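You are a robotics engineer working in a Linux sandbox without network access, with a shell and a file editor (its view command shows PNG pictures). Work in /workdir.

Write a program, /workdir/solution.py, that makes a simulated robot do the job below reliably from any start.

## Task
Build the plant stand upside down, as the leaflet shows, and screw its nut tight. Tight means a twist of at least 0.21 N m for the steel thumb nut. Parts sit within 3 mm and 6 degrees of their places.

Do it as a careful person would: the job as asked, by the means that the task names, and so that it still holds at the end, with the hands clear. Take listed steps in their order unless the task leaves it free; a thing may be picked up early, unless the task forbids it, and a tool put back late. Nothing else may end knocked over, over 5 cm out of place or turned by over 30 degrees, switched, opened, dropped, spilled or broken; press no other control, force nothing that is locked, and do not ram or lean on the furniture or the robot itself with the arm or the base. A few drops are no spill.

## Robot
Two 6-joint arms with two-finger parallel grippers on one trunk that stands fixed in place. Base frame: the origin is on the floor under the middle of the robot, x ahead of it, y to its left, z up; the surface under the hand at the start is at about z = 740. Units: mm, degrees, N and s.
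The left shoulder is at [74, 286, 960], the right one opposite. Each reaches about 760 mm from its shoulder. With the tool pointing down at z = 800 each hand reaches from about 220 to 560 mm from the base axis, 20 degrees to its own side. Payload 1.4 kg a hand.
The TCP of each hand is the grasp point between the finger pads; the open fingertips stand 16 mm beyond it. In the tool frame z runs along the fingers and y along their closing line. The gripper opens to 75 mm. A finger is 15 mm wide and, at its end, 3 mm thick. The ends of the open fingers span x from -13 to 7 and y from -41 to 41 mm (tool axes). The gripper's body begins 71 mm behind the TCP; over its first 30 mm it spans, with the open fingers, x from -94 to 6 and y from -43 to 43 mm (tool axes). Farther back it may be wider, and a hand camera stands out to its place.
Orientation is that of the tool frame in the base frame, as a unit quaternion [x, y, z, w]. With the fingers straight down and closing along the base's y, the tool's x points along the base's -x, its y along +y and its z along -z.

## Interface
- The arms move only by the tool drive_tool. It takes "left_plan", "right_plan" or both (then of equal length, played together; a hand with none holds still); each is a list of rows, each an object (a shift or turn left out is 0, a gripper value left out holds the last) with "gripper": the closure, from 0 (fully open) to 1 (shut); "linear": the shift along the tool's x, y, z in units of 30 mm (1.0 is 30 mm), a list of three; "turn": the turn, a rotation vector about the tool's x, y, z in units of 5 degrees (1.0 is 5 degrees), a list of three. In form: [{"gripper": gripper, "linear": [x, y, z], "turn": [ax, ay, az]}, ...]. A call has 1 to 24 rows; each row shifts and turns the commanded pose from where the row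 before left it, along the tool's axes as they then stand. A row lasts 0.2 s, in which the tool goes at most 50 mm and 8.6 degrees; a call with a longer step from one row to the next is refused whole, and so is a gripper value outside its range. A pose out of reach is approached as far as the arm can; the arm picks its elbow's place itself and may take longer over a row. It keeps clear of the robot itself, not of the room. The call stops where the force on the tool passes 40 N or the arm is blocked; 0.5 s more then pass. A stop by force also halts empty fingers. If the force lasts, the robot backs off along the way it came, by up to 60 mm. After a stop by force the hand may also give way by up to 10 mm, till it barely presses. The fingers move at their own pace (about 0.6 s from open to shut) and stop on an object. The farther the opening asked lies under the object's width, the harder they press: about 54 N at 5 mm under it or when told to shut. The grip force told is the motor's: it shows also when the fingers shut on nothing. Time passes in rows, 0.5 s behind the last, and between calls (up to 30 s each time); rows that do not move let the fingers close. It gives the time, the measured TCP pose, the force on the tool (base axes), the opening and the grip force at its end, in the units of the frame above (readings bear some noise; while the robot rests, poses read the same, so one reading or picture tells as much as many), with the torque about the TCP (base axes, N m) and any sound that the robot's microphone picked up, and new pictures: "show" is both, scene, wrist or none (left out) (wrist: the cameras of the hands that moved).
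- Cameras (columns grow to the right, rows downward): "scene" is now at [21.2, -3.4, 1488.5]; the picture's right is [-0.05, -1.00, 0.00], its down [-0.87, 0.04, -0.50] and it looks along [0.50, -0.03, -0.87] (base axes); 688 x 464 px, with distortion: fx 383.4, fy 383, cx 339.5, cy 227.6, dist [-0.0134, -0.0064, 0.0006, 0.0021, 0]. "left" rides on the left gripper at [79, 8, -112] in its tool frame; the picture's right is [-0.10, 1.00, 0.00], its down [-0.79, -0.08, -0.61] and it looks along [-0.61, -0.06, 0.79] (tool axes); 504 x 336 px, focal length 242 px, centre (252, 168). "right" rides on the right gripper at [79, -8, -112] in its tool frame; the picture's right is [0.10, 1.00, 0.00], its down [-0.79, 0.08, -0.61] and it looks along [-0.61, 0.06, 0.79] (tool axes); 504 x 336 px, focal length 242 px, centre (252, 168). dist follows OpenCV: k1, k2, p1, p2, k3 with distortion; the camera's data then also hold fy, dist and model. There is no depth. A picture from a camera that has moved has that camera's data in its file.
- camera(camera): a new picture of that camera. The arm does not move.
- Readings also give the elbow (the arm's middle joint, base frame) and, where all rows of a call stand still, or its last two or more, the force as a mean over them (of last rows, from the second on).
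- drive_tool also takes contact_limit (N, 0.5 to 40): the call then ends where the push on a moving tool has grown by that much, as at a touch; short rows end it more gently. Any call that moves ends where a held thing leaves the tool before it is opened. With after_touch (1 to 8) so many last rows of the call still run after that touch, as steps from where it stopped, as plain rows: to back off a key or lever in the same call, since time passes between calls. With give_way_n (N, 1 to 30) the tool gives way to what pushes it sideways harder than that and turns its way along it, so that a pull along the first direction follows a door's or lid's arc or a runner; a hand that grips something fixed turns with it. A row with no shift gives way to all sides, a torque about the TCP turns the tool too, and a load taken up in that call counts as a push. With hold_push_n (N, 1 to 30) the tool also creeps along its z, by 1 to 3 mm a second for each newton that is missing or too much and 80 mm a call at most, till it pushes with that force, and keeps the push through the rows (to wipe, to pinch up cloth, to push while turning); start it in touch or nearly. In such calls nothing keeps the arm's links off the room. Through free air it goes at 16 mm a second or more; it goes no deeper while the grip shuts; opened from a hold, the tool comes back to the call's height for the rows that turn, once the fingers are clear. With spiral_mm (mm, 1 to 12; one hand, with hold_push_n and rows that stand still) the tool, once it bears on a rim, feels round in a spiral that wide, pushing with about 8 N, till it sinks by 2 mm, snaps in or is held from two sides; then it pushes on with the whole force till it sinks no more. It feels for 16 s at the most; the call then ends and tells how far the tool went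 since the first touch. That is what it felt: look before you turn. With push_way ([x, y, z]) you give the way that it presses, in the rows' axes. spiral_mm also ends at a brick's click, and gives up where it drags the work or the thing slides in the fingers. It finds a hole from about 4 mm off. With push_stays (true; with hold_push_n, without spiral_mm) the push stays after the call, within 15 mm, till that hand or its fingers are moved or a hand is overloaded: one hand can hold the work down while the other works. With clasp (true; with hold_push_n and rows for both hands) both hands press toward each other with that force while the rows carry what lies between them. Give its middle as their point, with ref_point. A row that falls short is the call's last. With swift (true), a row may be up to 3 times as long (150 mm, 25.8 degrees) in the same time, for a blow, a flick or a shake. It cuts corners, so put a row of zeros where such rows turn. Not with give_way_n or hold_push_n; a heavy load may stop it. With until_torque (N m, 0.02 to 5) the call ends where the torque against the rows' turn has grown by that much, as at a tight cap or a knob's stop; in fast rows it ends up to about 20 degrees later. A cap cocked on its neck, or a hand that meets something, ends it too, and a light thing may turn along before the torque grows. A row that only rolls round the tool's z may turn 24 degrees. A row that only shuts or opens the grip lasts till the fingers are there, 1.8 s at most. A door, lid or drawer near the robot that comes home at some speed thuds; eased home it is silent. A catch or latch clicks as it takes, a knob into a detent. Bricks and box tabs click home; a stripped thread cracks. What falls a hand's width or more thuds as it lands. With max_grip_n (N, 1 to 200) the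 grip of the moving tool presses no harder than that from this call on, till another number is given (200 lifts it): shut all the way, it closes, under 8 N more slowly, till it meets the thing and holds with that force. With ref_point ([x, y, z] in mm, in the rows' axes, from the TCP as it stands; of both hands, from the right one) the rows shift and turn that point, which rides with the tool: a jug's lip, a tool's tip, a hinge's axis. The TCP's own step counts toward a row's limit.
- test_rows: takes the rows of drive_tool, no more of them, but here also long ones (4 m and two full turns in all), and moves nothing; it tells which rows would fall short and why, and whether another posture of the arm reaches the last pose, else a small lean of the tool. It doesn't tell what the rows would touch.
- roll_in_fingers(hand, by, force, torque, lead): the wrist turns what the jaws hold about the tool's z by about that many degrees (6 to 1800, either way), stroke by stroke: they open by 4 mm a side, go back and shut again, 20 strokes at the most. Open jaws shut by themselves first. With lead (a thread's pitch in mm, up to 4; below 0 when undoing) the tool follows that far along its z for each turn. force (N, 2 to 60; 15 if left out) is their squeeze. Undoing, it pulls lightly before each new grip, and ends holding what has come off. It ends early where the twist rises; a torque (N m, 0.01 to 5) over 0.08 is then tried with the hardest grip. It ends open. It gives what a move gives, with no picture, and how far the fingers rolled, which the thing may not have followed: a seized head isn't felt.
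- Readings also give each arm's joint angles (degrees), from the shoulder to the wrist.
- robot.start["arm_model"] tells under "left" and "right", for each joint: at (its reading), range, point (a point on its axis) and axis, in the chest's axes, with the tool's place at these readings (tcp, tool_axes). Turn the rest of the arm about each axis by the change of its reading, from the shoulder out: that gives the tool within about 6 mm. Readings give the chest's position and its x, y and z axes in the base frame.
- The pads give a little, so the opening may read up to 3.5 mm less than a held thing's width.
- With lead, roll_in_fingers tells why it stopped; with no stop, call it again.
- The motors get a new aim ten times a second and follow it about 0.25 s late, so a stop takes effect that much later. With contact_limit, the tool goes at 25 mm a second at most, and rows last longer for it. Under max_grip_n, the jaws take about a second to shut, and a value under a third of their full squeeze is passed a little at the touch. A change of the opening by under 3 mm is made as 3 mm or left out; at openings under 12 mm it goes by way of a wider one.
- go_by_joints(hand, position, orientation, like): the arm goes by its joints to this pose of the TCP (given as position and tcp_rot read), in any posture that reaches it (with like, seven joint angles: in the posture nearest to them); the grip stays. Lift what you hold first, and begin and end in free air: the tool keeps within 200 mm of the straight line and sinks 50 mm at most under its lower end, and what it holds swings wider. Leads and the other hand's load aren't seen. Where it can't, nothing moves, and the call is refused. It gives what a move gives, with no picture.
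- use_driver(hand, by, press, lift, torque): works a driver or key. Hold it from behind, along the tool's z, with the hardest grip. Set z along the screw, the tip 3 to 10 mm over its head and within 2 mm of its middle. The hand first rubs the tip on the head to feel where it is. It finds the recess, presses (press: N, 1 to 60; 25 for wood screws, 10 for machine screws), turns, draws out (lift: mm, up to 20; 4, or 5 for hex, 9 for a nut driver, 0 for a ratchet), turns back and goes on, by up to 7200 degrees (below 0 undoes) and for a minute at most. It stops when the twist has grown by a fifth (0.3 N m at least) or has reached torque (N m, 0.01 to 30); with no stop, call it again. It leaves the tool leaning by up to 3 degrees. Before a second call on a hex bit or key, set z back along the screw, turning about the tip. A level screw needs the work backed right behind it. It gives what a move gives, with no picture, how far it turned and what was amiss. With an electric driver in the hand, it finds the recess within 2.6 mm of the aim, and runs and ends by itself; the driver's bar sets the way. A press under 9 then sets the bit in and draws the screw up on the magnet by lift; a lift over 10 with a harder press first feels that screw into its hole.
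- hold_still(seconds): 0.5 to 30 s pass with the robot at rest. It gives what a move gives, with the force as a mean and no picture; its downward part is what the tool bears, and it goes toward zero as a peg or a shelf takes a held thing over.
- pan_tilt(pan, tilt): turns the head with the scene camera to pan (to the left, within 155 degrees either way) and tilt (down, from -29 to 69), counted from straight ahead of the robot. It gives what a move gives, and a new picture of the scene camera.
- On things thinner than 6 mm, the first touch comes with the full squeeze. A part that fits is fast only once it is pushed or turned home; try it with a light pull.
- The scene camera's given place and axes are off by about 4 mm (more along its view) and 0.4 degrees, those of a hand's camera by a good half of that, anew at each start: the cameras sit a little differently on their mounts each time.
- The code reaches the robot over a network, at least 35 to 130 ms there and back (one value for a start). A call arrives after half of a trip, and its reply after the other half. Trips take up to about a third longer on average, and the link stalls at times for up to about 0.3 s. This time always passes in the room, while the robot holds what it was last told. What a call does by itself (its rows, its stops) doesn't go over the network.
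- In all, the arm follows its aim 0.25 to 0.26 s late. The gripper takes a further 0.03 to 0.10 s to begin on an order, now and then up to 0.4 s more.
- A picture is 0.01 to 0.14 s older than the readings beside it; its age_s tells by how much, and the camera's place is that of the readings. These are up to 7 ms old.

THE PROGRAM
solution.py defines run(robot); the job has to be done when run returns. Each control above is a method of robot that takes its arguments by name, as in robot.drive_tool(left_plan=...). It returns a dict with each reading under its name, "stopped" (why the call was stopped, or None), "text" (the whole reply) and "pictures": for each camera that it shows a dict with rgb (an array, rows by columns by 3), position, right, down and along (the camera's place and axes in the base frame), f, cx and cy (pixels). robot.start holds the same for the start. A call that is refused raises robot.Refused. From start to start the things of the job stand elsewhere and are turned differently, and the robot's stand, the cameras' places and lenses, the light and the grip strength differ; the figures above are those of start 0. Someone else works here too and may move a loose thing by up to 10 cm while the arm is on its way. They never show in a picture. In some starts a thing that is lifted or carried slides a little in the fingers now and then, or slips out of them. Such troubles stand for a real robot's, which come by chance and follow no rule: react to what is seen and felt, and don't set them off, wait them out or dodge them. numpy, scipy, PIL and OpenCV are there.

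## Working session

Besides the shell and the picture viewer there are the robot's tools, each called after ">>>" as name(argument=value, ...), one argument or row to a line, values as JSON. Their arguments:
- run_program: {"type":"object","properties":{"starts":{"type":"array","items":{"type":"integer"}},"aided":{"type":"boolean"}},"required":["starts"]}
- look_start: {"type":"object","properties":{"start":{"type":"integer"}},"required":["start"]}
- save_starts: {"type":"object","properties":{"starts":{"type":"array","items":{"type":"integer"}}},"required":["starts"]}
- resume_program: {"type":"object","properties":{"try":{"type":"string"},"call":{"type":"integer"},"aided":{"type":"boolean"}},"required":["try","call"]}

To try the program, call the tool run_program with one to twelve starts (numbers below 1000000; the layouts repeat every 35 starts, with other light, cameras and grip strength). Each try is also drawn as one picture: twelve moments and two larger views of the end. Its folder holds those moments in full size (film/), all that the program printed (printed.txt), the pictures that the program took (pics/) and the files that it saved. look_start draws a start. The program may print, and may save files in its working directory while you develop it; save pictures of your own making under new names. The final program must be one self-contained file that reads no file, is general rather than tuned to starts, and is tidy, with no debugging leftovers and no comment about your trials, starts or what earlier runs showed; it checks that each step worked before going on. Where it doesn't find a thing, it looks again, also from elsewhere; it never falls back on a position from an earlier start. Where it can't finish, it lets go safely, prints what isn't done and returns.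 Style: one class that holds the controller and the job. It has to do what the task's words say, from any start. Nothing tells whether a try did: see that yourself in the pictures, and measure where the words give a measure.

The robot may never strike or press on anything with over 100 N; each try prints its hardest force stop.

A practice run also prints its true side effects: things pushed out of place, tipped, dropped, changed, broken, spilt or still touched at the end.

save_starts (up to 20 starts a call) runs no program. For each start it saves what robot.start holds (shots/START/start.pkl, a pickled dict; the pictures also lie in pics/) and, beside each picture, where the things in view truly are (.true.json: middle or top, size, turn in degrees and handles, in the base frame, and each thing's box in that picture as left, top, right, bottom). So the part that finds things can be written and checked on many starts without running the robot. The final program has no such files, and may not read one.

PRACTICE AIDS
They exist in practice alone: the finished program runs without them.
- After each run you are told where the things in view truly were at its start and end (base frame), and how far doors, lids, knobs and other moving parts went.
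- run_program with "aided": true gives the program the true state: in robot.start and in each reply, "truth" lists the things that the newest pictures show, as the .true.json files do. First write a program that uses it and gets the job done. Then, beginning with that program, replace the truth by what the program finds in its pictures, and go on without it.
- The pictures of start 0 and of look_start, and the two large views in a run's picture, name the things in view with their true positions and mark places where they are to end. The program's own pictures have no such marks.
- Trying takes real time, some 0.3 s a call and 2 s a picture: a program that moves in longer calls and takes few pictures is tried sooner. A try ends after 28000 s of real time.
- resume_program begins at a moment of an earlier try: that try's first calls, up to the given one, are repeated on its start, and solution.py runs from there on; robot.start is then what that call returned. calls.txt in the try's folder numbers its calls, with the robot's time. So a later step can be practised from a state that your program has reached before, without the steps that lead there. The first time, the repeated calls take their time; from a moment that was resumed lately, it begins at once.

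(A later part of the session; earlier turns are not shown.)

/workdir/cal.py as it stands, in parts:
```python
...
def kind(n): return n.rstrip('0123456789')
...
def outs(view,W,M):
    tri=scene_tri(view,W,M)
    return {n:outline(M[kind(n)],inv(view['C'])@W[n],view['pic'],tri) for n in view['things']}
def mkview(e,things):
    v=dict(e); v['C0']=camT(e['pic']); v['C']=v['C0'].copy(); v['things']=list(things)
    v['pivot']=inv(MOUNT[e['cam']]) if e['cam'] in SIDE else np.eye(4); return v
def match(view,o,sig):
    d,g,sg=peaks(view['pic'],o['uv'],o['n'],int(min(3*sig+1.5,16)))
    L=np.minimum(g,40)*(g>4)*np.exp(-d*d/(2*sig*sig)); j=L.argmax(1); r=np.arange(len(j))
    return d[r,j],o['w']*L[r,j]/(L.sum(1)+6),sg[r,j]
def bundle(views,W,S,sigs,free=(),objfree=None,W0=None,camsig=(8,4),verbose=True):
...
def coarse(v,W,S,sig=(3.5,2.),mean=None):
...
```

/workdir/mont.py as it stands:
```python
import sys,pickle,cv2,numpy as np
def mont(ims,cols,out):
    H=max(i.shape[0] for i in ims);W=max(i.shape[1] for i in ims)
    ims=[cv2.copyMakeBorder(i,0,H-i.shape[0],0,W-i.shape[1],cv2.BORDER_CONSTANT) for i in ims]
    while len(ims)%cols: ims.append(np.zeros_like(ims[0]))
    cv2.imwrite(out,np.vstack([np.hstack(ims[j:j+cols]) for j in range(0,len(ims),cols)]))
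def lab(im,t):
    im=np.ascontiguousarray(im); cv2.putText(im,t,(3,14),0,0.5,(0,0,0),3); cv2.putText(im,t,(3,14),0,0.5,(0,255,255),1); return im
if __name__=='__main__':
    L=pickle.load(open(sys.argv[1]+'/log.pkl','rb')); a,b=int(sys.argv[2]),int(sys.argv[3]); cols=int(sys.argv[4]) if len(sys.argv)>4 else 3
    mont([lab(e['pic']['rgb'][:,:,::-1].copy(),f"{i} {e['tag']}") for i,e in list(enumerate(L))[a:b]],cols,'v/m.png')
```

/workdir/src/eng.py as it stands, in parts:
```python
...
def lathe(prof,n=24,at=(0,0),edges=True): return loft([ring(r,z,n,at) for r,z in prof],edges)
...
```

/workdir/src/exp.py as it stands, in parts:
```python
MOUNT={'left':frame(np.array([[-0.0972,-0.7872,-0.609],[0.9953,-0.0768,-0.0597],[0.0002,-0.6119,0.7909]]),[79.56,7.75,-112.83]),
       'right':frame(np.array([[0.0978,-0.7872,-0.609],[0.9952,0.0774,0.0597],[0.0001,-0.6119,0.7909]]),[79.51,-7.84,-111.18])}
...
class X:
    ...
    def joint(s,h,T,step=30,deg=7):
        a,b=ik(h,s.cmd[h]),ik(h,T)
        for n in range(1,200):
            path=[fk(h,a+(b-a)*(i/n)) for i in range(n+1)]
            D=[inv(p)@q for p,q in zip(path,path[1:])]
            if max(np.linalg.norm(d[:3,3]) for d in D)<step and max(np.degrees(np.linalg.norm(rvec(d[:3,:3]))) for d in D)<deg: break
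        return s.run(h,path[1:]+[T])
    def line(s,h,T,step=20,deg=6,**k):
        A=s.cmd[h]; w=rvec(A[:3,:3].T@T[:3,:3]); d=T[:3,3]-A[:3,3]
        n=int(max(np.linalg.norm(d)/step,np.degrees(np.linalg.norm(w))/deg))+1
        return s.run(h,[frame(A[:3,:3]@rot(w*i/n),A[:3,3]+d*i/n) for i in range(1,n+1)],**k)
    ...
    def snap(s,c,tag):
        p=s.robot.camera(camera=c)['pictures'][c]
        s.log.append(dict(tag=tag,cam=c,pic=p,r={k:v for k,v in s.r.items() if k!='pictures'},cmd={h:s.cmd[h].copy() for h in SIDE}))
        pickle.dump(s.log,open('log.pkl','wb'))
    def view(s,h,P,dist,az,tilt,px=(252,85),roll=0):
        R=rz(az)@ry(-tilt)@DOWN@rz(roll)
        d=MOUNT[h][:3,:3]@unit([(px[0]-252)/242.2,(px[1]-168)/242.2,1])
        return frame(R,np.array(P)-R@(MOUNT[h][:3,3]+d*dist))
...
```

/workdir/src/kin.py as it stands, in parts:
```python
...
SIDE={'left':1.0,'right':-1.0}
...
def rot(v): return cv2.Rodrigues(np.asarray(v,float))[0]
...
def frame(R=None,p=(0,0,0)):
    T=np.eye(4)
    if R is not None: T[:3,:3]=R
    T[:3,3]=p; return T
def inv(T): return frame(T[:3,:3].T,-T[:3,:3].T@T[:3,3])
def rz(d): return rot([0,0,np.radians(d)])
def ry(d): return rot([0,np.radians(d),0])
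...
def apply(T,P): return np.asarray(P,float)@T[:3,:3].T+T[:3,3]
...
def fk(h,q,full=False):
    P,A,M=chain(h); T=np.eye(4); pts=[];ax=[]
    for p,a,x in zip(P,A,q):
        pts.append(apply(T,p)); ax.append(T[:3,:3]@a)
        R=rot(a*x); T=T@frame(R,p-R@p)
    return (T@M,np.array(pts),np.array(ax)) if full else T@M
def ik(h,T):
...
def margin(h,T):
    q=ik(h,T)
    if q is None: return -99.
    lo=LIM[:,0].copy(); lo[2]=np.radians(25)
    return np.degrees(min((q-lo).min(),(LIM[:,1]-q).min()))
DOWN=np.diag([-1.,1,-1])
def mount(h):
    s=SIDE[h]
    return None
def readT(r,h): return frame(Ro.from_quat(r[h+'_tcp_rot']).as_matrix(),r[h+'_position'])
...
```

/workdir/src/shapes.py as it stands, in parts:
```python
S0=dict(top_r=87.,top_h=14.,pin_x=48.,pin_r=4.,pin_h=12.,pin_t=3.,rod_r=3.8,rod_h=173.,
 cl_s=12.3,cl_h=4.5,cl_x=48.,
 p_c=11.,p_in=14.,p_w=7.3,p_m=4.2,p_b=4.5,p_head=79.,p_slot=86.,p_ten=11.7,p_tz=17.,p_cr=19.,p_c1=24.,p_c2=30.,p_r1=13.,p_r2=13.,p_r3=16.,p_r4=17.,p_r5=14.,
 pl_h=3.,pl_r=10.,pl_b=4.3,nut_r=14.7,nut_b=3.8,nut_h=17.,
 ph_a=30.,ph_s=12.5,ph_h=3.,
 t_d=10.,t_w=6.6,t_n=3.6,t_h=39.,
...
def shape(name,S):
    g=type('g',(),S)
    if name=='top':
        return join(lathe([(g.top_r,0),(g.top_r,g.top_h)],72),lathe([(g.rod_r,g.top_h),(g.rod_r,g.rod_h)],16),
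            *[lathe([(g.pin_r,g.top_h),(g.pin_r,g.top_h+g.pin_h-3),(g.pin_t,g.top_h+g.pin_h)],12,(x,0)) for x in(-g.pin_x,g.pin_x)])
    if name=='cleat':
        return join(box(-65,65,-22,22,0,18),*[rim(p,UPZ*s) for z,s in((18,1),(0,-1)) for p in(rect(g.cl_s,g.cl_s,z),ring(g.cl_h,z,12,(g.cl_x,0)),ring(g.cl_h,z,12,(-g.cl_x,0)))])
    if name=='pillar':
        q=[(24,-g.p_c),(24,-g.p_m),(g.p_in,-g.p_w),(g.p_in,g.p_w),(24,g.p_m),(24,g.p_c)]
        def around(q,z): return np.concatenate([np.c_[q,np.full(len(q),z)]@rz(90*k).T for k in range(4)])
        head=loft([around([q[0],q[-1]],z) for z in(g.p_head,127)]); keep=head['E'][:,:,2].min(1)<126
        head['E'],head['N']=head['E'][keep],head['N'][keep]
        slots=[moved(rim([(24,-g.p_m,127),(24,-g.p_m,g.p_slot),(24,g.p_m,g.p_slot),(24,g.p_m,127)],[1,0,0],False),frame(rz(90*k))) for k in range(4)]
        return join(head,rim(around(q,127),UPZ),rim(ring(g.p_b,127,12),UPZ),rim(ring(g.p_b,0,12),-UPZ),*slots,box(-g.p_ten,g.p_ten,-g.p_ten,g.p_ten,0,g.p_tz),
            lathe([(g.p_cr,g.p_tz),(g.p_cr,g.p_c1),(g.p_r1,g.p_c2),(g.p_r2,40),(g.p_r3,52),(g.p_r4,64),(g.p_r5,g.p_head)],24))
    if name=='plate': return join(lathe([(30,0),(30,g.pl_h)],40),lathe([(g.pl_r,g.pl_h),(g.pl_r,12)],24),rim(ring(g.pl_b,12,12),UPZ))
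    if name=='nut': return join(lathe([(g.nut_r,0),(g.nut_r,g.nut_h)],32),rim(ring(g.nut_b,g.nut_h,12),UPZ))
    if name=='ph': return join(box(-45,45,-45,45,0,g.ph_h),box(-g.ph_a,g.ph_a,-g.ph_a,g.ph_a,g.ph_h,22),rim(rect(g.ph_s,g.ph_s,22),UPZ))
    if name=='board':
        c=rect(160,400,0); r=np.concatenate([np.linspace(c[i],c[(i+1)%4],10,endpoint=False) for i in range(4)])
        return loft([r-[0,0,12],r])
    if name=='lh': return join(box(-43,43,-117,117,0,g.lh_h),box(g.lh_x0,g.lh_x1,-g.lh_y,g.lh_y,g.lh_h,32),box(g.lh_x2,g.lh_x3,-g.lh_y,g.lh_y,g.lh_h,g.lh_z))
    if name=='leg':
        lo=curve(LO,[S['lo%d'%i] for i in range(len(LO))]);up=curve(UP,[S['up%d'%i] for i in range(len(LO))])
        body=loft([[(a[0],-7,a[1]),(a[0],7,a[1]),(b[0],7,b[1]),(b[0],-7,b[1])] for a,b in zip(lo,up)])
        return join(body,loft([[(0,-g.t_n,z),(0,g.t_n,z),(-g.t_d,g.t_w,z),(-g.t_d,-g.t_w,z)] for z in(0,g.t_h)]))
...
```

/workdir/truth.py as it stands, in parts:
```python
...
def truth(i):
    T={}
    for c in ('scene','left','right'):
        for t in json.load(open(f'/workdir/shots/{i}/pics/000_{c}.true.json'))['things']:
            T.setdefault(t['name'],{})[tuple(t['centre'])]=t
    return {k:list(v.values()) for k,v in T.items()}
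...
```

```bash
cd /workdir
cat > f1.py <<'E'
from cal import *
h='right'
print('leg: feasible leg directions (deg from radial) with margin>6')
for dist in (380,420,460,500,540):
  for lean in (0,10,20,30):
    ok=[]
    for d in range(-180,180,15):
        m=min(margin(h,frame(None,[60+dist,-300,z])@frame(rz(d))@frame(ry(-lean)@DOWN,[24+38,0,32])) for z in (752+103,752+150))
        if m>6: ok.append(d)
    print(dist,lean,ok)
print('nut: roll range')
for dist in (380,400,420,440,460,480):
    print(dist,[d for d in range(-180,180,15) if margin(h,frame(rz(d)@DOWN,[60+dist,-300,752+188]))>5])
print('vertical pick at z=770')
for dist in (460,480,500,520,540,560):
    print(dist,[d for d in range(-180,180,15) if margin(h,frame(rz(d)@DOWN,[60+dist,-300,770]))>5])
print('pillar over rod, lean -> directions')
for dist in (380,440,500):
  for lean in (-90,-70,-50,-30,15,30,45,70,90):
    print(dist,lean,[d for d in range(-180,180,15) if min(margin(h,frame(rz(d)@ry(-lean)@DOWN,[60+dist,-300,z])) for z in(752+120,752+200,752+290))>6])
from truth import truth
for i in range(35):
    T=truth(i)
    if 'plant stand leaflet' in T:
        b=T['plant stand board'][0];l=T['plant stand leaflet'][0]
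        print(i,rz(-90-b['yaw'])@(np.array(l['centre'])-b['centre']),l['yaw']-b['yaw'],end='; ')
E
python3 f1.py | sed 's/, / /g'
```

```text
leg: feasible leg directions (deg from radial) with margin>6
380 0 [-120 -105 -90 -75 -60 60 75 90 105 120]
380 10 [-120 -105 -90 -75 -60 -45 -30 -15 0 15 30 45 60 75 90 105 120]
380 20 [-105 -90 -75 -60 -45 -30 -15 0 15 30 45 60 75 90 105]
380 30 [-105 -90 -75 -60 -45 -30 -15 0 15 30 45 60 75 90 105]
420 0 [-120 -105 -90 90 105 120]
420 10 [-120 -105 -90 -75 -60 -45 -30 30 45 60 75 90 105 120]
420 20 [-105 -90 -75 -60 -45 -30 -15 0 15 30 45 60 75 90 105]
420 30 [-90 -75 -60 -45 -30 -15 0 15 30 45 60 75 90]
460 0 [-120 -105 105 120]
460 10 [-120 120]
460 20 [-75 -60 -45 -30 -15 0 15 30 45 60 75]
460 30 [-90 -75 -60 -45 -30 -15 0 15 30 45 60 75 90]
500 0 []
500 10 []
500 20 []
500 30 [-45 -30 -15 0 15 30 45]
540 0 []
540 10 []
540 20 []
540 30 []
nut: roll range
380 [-105 -90 -75 -60 -45 -30 -15 0 15 30 45 60 75 90 105]
400 [-105 -90 -75 -60 -45 -30 -15 0 15 30 45 60 75 90 105]
420 [-105 -90 -75 -60 -45 45 60 75 90 105]
440 [-105 -90 90 105]
460 [-105 105]
480 []
vertical pick at z=770
460 [-105 -90 -75 -60 -45 -30 -15 0 15 30 45 60 75 90 105]
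480 [-105 -90 -75 -60 -45 -30 -15 0 15 30 45 60 75 90 105]
500 [-105 -90 -75 -60 60 75 90 105]
520 [-105 -90 90 105]
540 []
560 []
pillar over rod lean -> directions
380 -90 []
380 -70 [-120 120]
380 -50 [-120 120]
380 -30 [-120 120]
380 15 [-15 0 15]
380 30 [-60 -45 -30 -15 0 15 30 45 60]
380 45 [-60 -45 -30 -15 0 15 30 45 60]
380 70 [-60 -45 -30 -15 0 15 30 45 60]
380 90 []
440 -90 []
440 -70 [-120 120]
440 -50 [-120 120]
440 -30 [-120 120]
440 15 []
440 30 [-45 -30 -15 0 15 30 45]
440 45 [-60 -45 -30 -15 0 15 30 45 60]
440 70 [-60 -45 -30 -15 0 15 30 45 60]
440 90 [-60 60]
500 -90 []
500 -70 []
500 -50 [-120 120]
500 -30 []
500 15 []
500 30 [-15 0 15]
500 45 [-45 -30 -15 0 15 30 45]
500 70 [-60 -45 -30 -15 0 15 30 45 60]
500 90 [-60 -45 45 60]
3 [310.53 -36.3  127.  ] -2.0; 6 [301.  75. 127.] 1.0; 15 [294.  97. 127.] -5.0; 20 [287.87 -10.03 127.  ] -1.0; 21 [285. -18. 127.] -3.0; 24 [299.  12. 127.] 2.0; 27 [301.55 -28.27 127.  ] 0.0; 28 [305. -68. 127.] -3.0; 30 [310.04  30.82 127.  ] -5.0; 31 [295. -43. 127.] -4.0; 32 [300.07  28.58 127.  ] 2.0; 
```

```bash
cd /workdir
cat > job.py <<'E'
def run(robot):
    s=X(robot); rng=np.random.default_rng(1); rec=[]
    def note(h): rec.append((h,s.cmd[h].copy(),readT(s.r,h),s.r[h+'_ft_force'],s.r[h+'_ft_torque'])); pickle.dump(rec,open('rec.pkl','wb'))
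    for h,P,az in (('left',[520,150,780],-10),('right',[500,-270,790],10)):
        T0=s.view(h,P,230,az,22); s.joint(h,T0); note(h); s.snap(h,'base')
        for k in range(12):
            d=np.r_[rng.normal(size=3)*4,rng.normal(size=3)*1.5]
            s.line(h,T0@frame(rot(np.radians(d[3:])),d[:3])); note(h); s.snap(h,'small')
        for k in range(50):
            d=np.r_[rng.normal(size=3),rng.normal(size=3)*.3]*rng.choice([1,2,6])
            s.line(h,T0@frame(rot(np.radians(d[3:])),d[:3])); note(h)
        n=0
        while n<16:
            T=s.view(h,np.array(P)+rng.uniform([-120,-90,0],[20,90,0]),rng.uniform(300,380),rng.uniform(-110,110),rng.uniform(-15,35),roll=rng.uniform(-30,30))
            low=min(apply(T,[[0,41,16],[0,-41,16],[-94,43,-71],[-94,-43,-71],[95,0,-100]])[:,2])
            if margin(h,T)<6 or low<945 or T[0,3]>520: continue
            if n==0: s.line(h,frame(T0[:3,:3],T0[:3,3]+[-30,0,90]))
            s.joint(h,T); note(h); s.snap(h,'big'); n+=1
        s.joint(h,frame(DOWN,[280,420*SIDE[h],980]))
E
cat src/kin.py src/exp.py job.py > solution.py
```

```text
(no output)
```

>>> run_program(
  starts=[36,71,106],
)

```text
start 36: the program ran to its end; ended at 209 s after 221 calls; force stops 0; side effects: none; picture: runs/009_start36/film.png
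truly, at the start (base frame, mm): round stand top middle [527.0, -132.0, 839.0], turned -89.0 degrees; maple cleat middle [362.0, -39.0, 761.0], turned -89.0 degrees; turned pillar middle [495.0, 291.0, 803.0], turned 13.0 degrees; curved walnut leg middle [514.0, -303.0, 810.0], turned 1.0 degrees; curved walnut leg middle [514.0, -359.0, 810.0], turned 1.0 degrees; curved walnut leg middle [515.0, -415.0, 810.0], turned 1.0 degrees; curved walnut leg middle [516.0, -471.0, 810.0], turned 1.0 degrees; brass leg plate middle [588.0, 36.0, 758.0], turned -110.0 degrees; steel thumb nut middle [467.0, 123.0, 760.0], turned -59.0 degrees; leg holder middle [490.0, -387.0, 768.0], turned -89.0 degrees; pillar holder middle [563.0, 158.0, 763.0], turned -89.0 degrees
truly, at the end (base frame, mm): round stand top middle [527.0, -132.0, 839.0], turned -89.0 degrees; maple cleat middle [362.0, -39.0, 761.0], turned -89.0 degrees; turned pillar middle [495.0, 291.0, 803.0], turned 13.0 degrees; curved walnut leg middle [514.0, -303.0, 810.0], turned 1.0 degrees; curved walnut leg middle [514.0, -359.0, 810.0], turned 1.0 degrees; curved walnut leg middle [515.0, -415.0, 810.0], turned 1.0 degrees; curved walnut leg middle [516.0, -471.0, 810.0], turned 1.0 degrees; brass leg plate middle [588.0, 36.0, 758.0], turned -110.0 degrees; steel thumb nut middle [467.0, 123.0, 760.0], turned -59.0 degrees; leg holder middle [490.0, -387.0, 768.0], turned -89.0 degrees; plant stand board middle [487.0, -133.0, 746.0], turned -89.0 degrees; pillar holder middle [563.0, 158.0, 763.0], turned -89.0 degrees

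start 71: the program ran to its end; ended at 207 s after 221 calls; force stops 0; side effects: none; picture: runs/009_start71/film.png
truly, at the start (base frame, mm): round stand top middle [527.0, -132.0, 839.0], turned -89.0 degrees; maple cleat middle [362.0, -39.0, 761.0], turned -89.0 degrees; turned pillar middle [495.0, 291.0, 803.0], turned 13.0 degrees; curved walnut leg middle [514.0, -303.0, 810.0], turned 1.0 degrees; curved walnut leg middle [514.0, -359.0, 810.0], turned 1.0 degrees; curved walnut leg middle [515.0, -415.0, 810.0], turned 1.0 degrees; curved walnut leg middle [516.0, -471.0, 810.0], turned 1.0 degrees; brass leg plate middle [588.0, 36.0, 758.0], turned -110.0 degrees; steel thumb nut middle [467.0, 123.0, 760.0], turned -59.0 degrees; leg holder middle [490.0, -387.0, 768.0], turned -89.0 degrees; pillar holder middle [563.0, 158.0, 763.0], turned -89.0 degrees
truly, at the end (base frame, mm): round stand top middle [527.0, -132.0, 839.0], turned -89.0 degrees; maple cleat middle [362.0, -39.0, 761.0], turned -89.0 degrees; turned pillar middle [495.0, 291.0, 803.0], turned 13.0 degrees; curved walnut leg middle [514.0, -303.0, 810.0], turned 1.0 degrees; curved walnut leg middle [514.0, -359.0, 810.0], turned 1.0 degrees; curved walnut leg middle [515.0, -415.0, 810.0], turned 1.0 degrees; curved walnut leg middle [516.0, -471.0, 810.0], turned 1.0 degrees; brass leg plate middle [588.0, 36.0, 758.0], turned -110.0 degrees; steel thumb nut middle [467.0, 123.0, 760.0], turned -59.0 degrees; leg holder middle [490.0, -387.0, 768.0], turned -89.0 degrees; plant stand board middle [487.0, -133.0, 746.0], turned -89.0 degrees; pillar holder middle [563.0, 158.0, 763.0], turned -89.0 degrees

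start 106: the program ran to its end; ended at 200 s after 221 calls; force stops 0; side effects: none; picture: runs/009_start106/film.png
truly, at the start (base frame, mm): round stand top middle [527.0, -132.0, 839.0], turned -89.0 degrees; maple cleat middle [362.0, -39.0, 761.0], turned -89.0 degrees; turned pillar middle [495.0, 291.0, 803.0], turned 13.0 degrees; curved walnut leg middle [514.0, -303.0, 810.0], turned 1.0 degrees; curved walnut leg middle [514.0, -359.0, 810.0], turned 1.0 degrees; curved walnut leg middle [515.0, -415.0, 810.0], turned 1.0 degrees; curved walnut leg middle [516.0, -471.0, 810.0], turned 1.0 degrees; brass leg plate middle [588.0, 36.0, 758.0], turned -110.0 degrees; steel thumb nut middle [467.0, 123.0, 760.0], turned -59.0 degrees; leg holder middle [490.0, -387.0, 768.0], turned -89.0 degrees; pillar holder middle [563.0, 158.0, 763.0], turned -89.0 degrees
truly, at the end (base frame, mm): round stand top middle [527.0, -132.0, 839.0], turned -89.0 degrees; maple cleat middle [362.0, -39.0, 761.0], turned -89.0 degrees; turned pillar middle [495.0, 291.0, 803.0], turned 13.0 degrees; curved walnut leg middle [514.0, -303.0, 810.0], turned 1.0 degrees; curved walnut leg middle [514.0, -359.0, 810.0], turned 1.0 degrees; curved walnut leg middle [515.0, -415.0, 810.0], turned 1.0 degrees; curved walnut leg middle [516.0, -471.0, 810.0], turned 1.0 degrees; brass leg plate middle [588.0, 36.0, 758.0], turned -110.0 degrees; steel thumb nut middle [467.0, 123.0, 760.0], turned -59.0 degrees; leg holder middle [490.0, -387.0, 768.0], turned -89.0 degrees; plant stand board middle [487.0, -133.0, 746.0], turned -89.0 degrees; pillar holder middle [563.0, 158.0, 763.0], turned -89.0 degrees
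```

```bash
cd /workdir; export OMP_NUM_THREADS=1 OPENBLAS_NUM_THREADS=1; python3 - <<'E'
s=open('src/shapes.py').read()
s=s.replace("lathe([(g.top_r,0),(g.top_r,g.top_h)],72)","lathe([(g.top_r0,0),(g.top_r,g.top_h0),(g.top_r,g.top_h1),(g.top_r2,g.top_h)],72)")
s=s.replace("S0=dict(","S0=dict(top_r0=85.,top_h0=2.,top_h1=10.,top_r2=80.,")
open('src/shapes.py','w').write(s)
E
cat > c5.py <<'E'
from cal import *
V,W,W0,S=pickle.load(open('c2.pkl','rb'))
S={**S0,**S}; S.update(top_h=14,pin_h=15.5)
names=[n for n in W if n!='top1']
for st in (36,71,106):
    L=pickle.load(open(f'runs/009_start{st}/log.pkl','rb'))
    for e in L:
        v=mkview(e,names); v['run']=st; coarse(v,W,S,(5,2.2)); V.append(v)
bundle(V,W,S,[1.5,1,1])
for v in V[27:]:
    if v['rms']>.45 or v['n']<250: print(v['run'],v['tag'],v['err'],round(v['rms'],2),round(v['n']))
V=[v for v in V if v['rms']<.45 and v['n']>150]
pickle.dump((V,W,W0,S),open('c5.pkl','wb'))
E
time python3 c5.py
cat > c6.py <<'E'
from cal import *
V,W,W0,S=pickle.load(open('c5.pkl','rb'))
OF={n:(.5,.5,.02,.02,.02,.4) for n in W}
for i in range(4): OF['leg%d'%i]=(1,.5,.5,.3,1,.5)
Vs=V[:27]+[v for v in V[27:] if v['tag']!='small']
bundle(Vs,W,S,[1.2,1,.8,.8,.8],list(S),OF,W0)
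bundle(V,W,S,[.8,.8])
pickle.dump((V,W,W0,S),open('c6.pkl','wb'))
for st in (36,71,106):
  for h in SIDE:
    E=np.array([v['err'] for v in V if v.get('run')==st and v['cam']==h and v['tag']=='small'])
    print(st,h,E.mean(0),E.std(0),np.mean([v['sd'] for v in V if v.get('run')==st and v['cam']==h and v['tag']=='small'],0))
# bias against contrast
M={k:shape(k,S) for k in {kind(n) for n in W}}
for st in (None,36,71,106):
  for h in SIDE:
    D=[]
    for v in V:
        if v.get('run')!=st or v['cam']!=h or v['tag']=='small':continue
        for n,o in outs(v,W,M).items():
            if len(o['t'])>3: d,w,sg=match(v,o,.8); D.append(np.c_[d,w,sg])
    D=np.concatenate(D);D=D[(D[:,1]>.5)&(abs(D[:,0])<1)]
    print(st,h,[round(np.median(D[(D[:,2]>a)&(D[:,2]<=b),0]),2) for a,b in((-300,-60),(-60,-25),(-25,0),(0,25),(25,60),(60,300))])
E
time python3 c6.py
```

```text
top_r0=83.22(0.19) top_h0=3.88(0.13) top_h1=8.84(0.09) top_r2=80.54(0.08) top_r=86.64(0.05) top_h=15.64(0.11) pin_x=48.03(0.11) pin_r=3.70(0.09) pin_h=13.37(0.18) pin_t=2.86(0.12) rod_r=3.79(0.03) rod_h=173.26(0.23) cl_s=12.13(0.08) cl_h=4.07(0.11) cl_x=48.04(0.16) p_c=12.07(0.05) p_in=13.98(0.06) p_w=6.77(0.10) p_m=3.60(0.05) p_b=4.29(0.09) p_head=80.96(0.15) p_slot=87.12(0.26) p_ten=11.04(0.18) p_tz=15.53(0.25) p_cr=19.85(0.07) p_c1=21.84(0.20) p_c2=26.59(0.37) p_r1=13.61(0.18) p_r2=14.00(0.22) p_r3=17.51(0.15) p_r4=18.98(0.20) p_r5=13.62(1.22) pl_h=2.82(0.10) pl_r=10.41(0.08) pl_b=3.72(0.16) nut_r=14.82(0.05) nut_b=3.59(0.11) nut_h=16.98(0.14) ph_a=30.07(0.04) ph_s=12.72(0.07) ph_h=4.05(0.08) t_d=11.33(0.11) t_w=6.93(0.07) t_n=3.48(0.11) t_h=39.28(0.19) lh_x0=-38.97(0.05) lh_x1=-14.75(0.07) lh_y=114.11(0.08) lh_x2=18.91(0.09) lh_x3=27.47(0.12) lh_z=21.37(0.14) lh_h=3.69(0.09) lo0=0.11(1.32) up0=-0.55(0.23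) lo1=1.96(0.74) up1=0.51(0.33) lo2=1.09(0.48) up2=-0.38(0.33) lo3=0.37(0.46) up3=-1.08(0.32) lo4=1.43(0.34) up4=-1.00(0.28) lo5=0.95(0.31) up5=-1.84(0.25) lo6=1.58(0.27) up6=-1.10(0.25) lo7=2.44(0.27) up7=-0.68(0.26) lo8=3.69(0.30) up8=0.73(0.28) lo9=2.59(0.36) up9=0.34(0.35) lo10=0.25(0.39) up10=2.29(0.25) lo11=3.76(0.43) up11=1.07(0.29)
36 left [ 4.54 -0.63  1.56  1.24  1.34 -3.25] [0.32 0.96 0.25 0.09 0.05 0.09] [0.19 0.27 0.18 0.08 0.09 0.05]
36 right [-1.9   0.22 -6.57  0.85 -3.41  2.41] [0.17 0.72 0.22 0.11 0.07 0.19] [0.21 0.17 0.17 0.05 0.09 0.04]
71 left [ 3.99  2.85  1.4   1.37  1.26 -3.33] [0.24 0.96 0.26 0.08 0.06 0.11] [0.18 0.25 0.17 0.08 0.09 0.05]
71 right [-0.45  1.58 -1.39  0.63 -3.3   2.45] [0.22 0.77 0.23 0.12 0.08 0.2 ] [0.2  0.16 0.16 0.05 0.09 0.04]
106 left [ 3.38  4.43  0.38  1.48  1.22 -3.39] [0.22 0.94 0.26 0.07 0.05 0.09] [0.18 0.25 0.17 0.08 0.08 0.05]
106 right [-0.18 -0.63 -7.07  0.69 -3.43  2.34] [0.28 0.8  0.36 0.12 0.07 0.21] [0.22 0.17 0.17 0.05 0.09 0.04]
None left [np.float64(0.06), np.float64(-0.03), np.float64(-0.09), np.float64(0.02), np.float64(-0.05), np.float64(-0.08)]
None right [np.float64(0.05), np.float64(0.01), np.float64(-0.03), np.float64(0.02), np.float64(-0.07), np.float64(-0.09)]
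36 left [np.float64(0.21), np.float64(0.04), np.float64(-0.1), np.float64(0.02), np.float64(-0.08), np.float64(-0.21)]
36 right [np.float64(0.03), np.float64(0.0), np.float64(-0.08), np.float64(-0.02), np.float64(-0.04), np.float64(-0.05)]
71 left [np.float64(0.15), np.float64(-0.02), np.float64(-0.1), np.float64(0.03), np.float64(-0.04), np.float64(-0.13)]
71 right [np.float64(-0.02), np.float64(-0.03), np.float64(-0.04), np.float64(0.02), np.float64(-0.02), np.float64(-0.03)]
106 left [np.float64(-0.01), np.float64(-0.06), np.float64(-0.11), np.float64(0.04), np.float64(0.01), np.float64(0.03)]
106 right [np.float64(0.12), np.float64(0.02), np.float64(-0.04), np.float64(-0.06), np.float64(-0.08), np.float64(-0.09)]
real	1m10.224s
user	1m8.768s
sys	0m1.385s

real	1m21.434s
user	1m20.333s
sys	0m1.023s
```

```bash
cd /workdir; export OMP_NUM_THREADS=1 OPENBLAS_NUM_THREADS=1; cat > c7.py <<'E'
from cal import *
import matplotlib
E
python3 c7.py 2>&1 | tail -1; cat > c7.py <<'E'
from cal import *
V,W,W0,S=pickle.load(open('c6.pkl','rb'))
def basis(h,T):
    q=ik(h,T); _,P,A=fk(h,q,True); R=T[:3,:3]; p=T[:3,3]
    Jq=np.array([np.r_[R.T@np.cross(a,p-c)*np.pi/180,R.T@a] for a,c in zip(A,P)]).T
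    return q,Jq,P,A
for st in (36,71):
 for h in SIDE:
    vs=[v for v in V if v.get('run')==st and v['cam']==h and v['tag'] in('base','small')]
    E=np.array([v['err'] for v in vs]); E-=E.mean(0); prev=None
    print(st,h)
    for v,e in zip(vs,E):
        T=v['C0']@inv(MOUNT[h]); q,Jq,P,A=basis(h,T)
        if prev is not None and st==36: print('dq',np.degrees(q-prev),'lag',np.degrees(ik(h,v['cmd'][h])-q),'err',np.linalg.solve(Jq.T@np.diag([1,1,1,16,16,16])@Jq+np.eye(6)*4,Jq.T@np.diag([1,1,1,16,16,16])@e))
        prev=q
for st in (36,71,106):
  rec=pickle.load(open(f'runs/009_start{st}/rec.pkl','rb'))
  for h in SIDE:
    r=[x for x in rec if x[0]==h][:63]
    C=np.degrees([ik(h,x[1]) for x in r]);Q=np.degrees([ik(h,x[2]) for x in r])
    out=[]
    for j in range(6):
        best=min((np.std(Q[1:,j]-np.clip(Q[:-1,j],C[1:,j]-g-f,C[1:,j]-g+f)),f,g) for f in np.arange(0,.8,.02) for g in [np.mean(C[:,j]-Q[:,j])])
        out.append(best)
    print(st,h,'res,f,g',np.array(out).T.round(2).tolist())
E
python3 c7.py
```

```text
ModuleNotFoundError: No module named 'matplotlib'
36 left
dq [ 0.32  1.07 -1.53  1.98  1.81 -0.04] lag [ 0.01 -0.    0.07  0.2   0.1   0.05] err [-0.12  0.06  0.01 -0.01 -0.13 -0.03]
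dq [-0.52 -0.02  0.45 -1.39 -1.99 -0.87] lag [-0.23 -0.77  0.86 -0.55 -0.36 -0.07] err [ 0.16 -0.01  0.03 -0.02  0.01  0.04]
dq [ 0.01 -0.42  0.2  -0.01 -0.46  1.05] lag [-0.14 -0.65  0.32  0.04 -0.32  0.23] err [ 0.13  0.01 -0.01 -0.01  0.03  0.  ]
dq [ 0.41  1.26 -3.06  3.06  0.79 -0.87] lag [ 0.06  0.29 -0.07  0.32  0.15 -0.15] err [-0.15 -0.07 -0.01 -0.01 -0.08  0.  ]
dq [ 0.73  0.7  -1.66  0.11  0.58  1.53] lag [ 0.09 -0.24  0.77 -0.66  0.28  0.11] err [-0.14  0.03 -0.01 -0.02 -0.01 -0.04]
dq [-0.92 -3.52  7.65 -3.81 -3.63 -1.58] lag [-0.38 -0.35  0.35 -0.39 -0.34 -0.28] err [0.1  0.01 0.01 0.05 0.09 0.05]
dq [ 0.53  0.07 -0.23 -1.96  3.08  2.29] lag [ 0.24 -0.25  0.36 -0.71  0.32  0.38] err [-0.13  0.02  0.   -0.01  0.02 -0.03]
dq [-0.15  0.45 -1.5   1.69 -0.08 -0.06] lag [-0.03  0.32 -0.23  0.51 -0.06 -0.09] err [ 0.    0.    0.   -0.01  0.06  0.01]
dq [-0.36  0.76 -0.61  1.57  0.56 -0.55] lag [-0.15  0.14 -0.15  0.1   0.4   0.09] err [ 0.13 -0.02 -0.02  0.01 -0.06 -0.  ]
dq [ 0.14 -1.53  4.26 -5.14 -0.39  0.05] lag [ 0.53 -0.54  0.31 -0.33  0.38  0.31] err [0.09 0.01 0.03 0.05 0.15 0.04]
dq [ 0.3   0.24 -4.06  5.14  1.51  0.35] lag [-0.04  0.6  -0.22  0.12  0.03  0.11] err [-0.13 -0.01 -0.05 -0.   -0.08 -0.07]
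dq [-0.89  0.68 -1.42  2.13 -2.26 -0.98] lag [-0.22  0.41 -0.32  0.18 -0.33 -0.12] err [ 0.13  0.   -0.03  0.    0.01  0.04]
36 right
dq [-1.78 -2.37  3.61 -2.62 -3.04 -1.28] lag [-0.04 -0.2  -0.15 -0.22 -0.2  -0.18] err [ 0.15 -0.04 -0.01  0.05  0.14 -0.12]
dq [ 3.41  1.33 -2.66  2.07  6.79  2.67] lag [ 0.37  0.77 -0.61  0.08  0.55  0.49] err [-0.1  -0.03  0.   -0.   -0.12  0.15]
dq [-1.51  1.21 -1.39  2.03 -3.35 -0.2 ] lag [-0.13  0.84 -0.79  0.24 -0.37 -0.18] err [ 0.08 -0.02  0.04 -0.04 -0.01 -0.02]
dq [ 0.47 -1.07  2.41 -2.76  2.34  0.5 ] lag [ 0.37 -0.11  0.07 -0.29  0.34  0.01] err [-0.16  0.01 -0.    0.03 -0.15  0.06]
dq [ 0.03 -0.4   0.27  0.02 -3.26 -1.37] lag [ 0.02 -0.03 -0.36  0.25 -0.26 -0.07] err [-0.04  0.    0.01  0.01  0.08  0.1 ]
dq [-0.22  1.88 -5.99  4.87  0.75  1.05] lag [-0.07  0.71 -0.75  0.48  0.18 -0.12] err [ 0.15  0.    0.02 -0.1  -0.11 -0.02]
dq [-0.13 -0.54  4.22 -4.9  -2.36 -1.96] lag [-0.21 -0.29 -0.16  0.15 -0.09 -0.46] err [ 0.19 -0.03 -0.02  0.07  0.16 -0.02]
dq [ 0.21  0.   -1.45  3.98  1.46  1.34] lag [-0.19  0.33 -0.74  0.23 -0.11 -0.17] err [-0.05  0.02  0.03 -0.07 -0.04 -0.02]
dq [-2.21  0.55  1.07 -3.11 -2.17 -0.1 ] lag [-0.2   0.85 -0.3   0.03 -0.39 -0.35] err [ 0.13 -0.01 -0.   -0.02  0.03 -0.11]
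dq [ 1.4  -1.33  3.97 -3.06  1.08  0.79] lag [ 0.08  0.01 -0.59  0.28  0.47  0.22] err [-0.08  0.08 -0.02  0.05 -0.05 -0.07]
dq [ 0.75  0.35 -4.14  4.46  2.   -1.88] lag [-0.07  0.89 -1.19  0.87  0.01 -0.36] err [-0.11  0.01  0.01 -0.05 -0.04  0.08]
dq [ 0.71 -0.08  2.08 -3.76 -0.43  0.55] lag [-0.14 -0.07 -0.05 -0.16 -0.28  0.05] err [-0.07 -0.   -0.05  0.05  0.08  0.02]
71 left
71 right
36 left res,f,g [[0.13, 0.17, 0.27, 0.22, 0.15, 0.16], [0.16, 0.42, 0.22, 0.26, 0.22, 0.22], [-0.04, -0.08, 0.03, -0.0, 0.07, 0.03]]
36 right res,f,g [[0.13, 0.18, 0.25, 0.2, 0.16, 0.15], [0.12, 0.38, 0.32, 0.26, 0.2, 0.2], [0.02, 0.08, -0.28, 0.12, -0.04, 0.02]]
71 left res,f,g [[0.1, 0.16, 0.28, 0.25, 0.15, 0.13], [0.16, 0.46, 0.32, 0.28, 0.2, 0.18], [0.02, 0.08, -0.21, 0.08, 0.05, 0.04]]
71 right res,f,g [[0.11, 0.14, 0.21, 0.21, 0.16, 0.13], [0.12, 0.36, 0.28, 0.22, 0.24, 0.18], [-0.01, 0.07, -0.22, 0.14, -0.02, 0.08]]
106 left res,f,g [[0.09, 0.17, 0.25, 0.23, 0.14, 0.14], [0.18, 0.46, 0.32, 0.32, 0.22, 0.2], [0.01, -0.02, 0.06, -0.14, 0.06, 0.03]]
106 right res,f,g [[0.1, 0.16, 0.23, 0.25, 0.16, 0.14], [0.14, 0.4, 0.3, 0.18, 0.2, 0.2], [-0.03, 0.07, -0.21, 0.05, 0.04, 0.02]]
```

```bash
cd /workdir; ls; ls src runs; wc -l src/*.py *.py
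```

```text
c1.pkl
c1.py
c2.pkl
c2.py
c3.py
c4.py
c5.pkl
c5.py
c6.pkl
c6.py
c7.py
cal.py
f1.py
job.py
k0.py
k1.py
mont.py
pics
runs
shots
solution.py
src
start0
truth.py
v
zoom.py
runs:
002_start1
004_start1
005_start14
006_start1
007_start1
008_start36
009_start106
009_start36
009_start71

src:
eng.py
exp.py
kin.py
shapes.py
   96 src/eng.py
   46 src/exp.py
   58 src/kin.py
   45 src/shapes.py
   12 c1.py
   15 c2.py
    9 c3.py
   25 c4.py
   13 c5.py
   23 c6.py
   25 c7.py
   74 cal.py
   26 f1.py
   19 job.py
   13 k0.py
   18 k1.py
   11 mont.py
  123 solution.py
   19 truth.py
   13 zoom.py
  683 total
```

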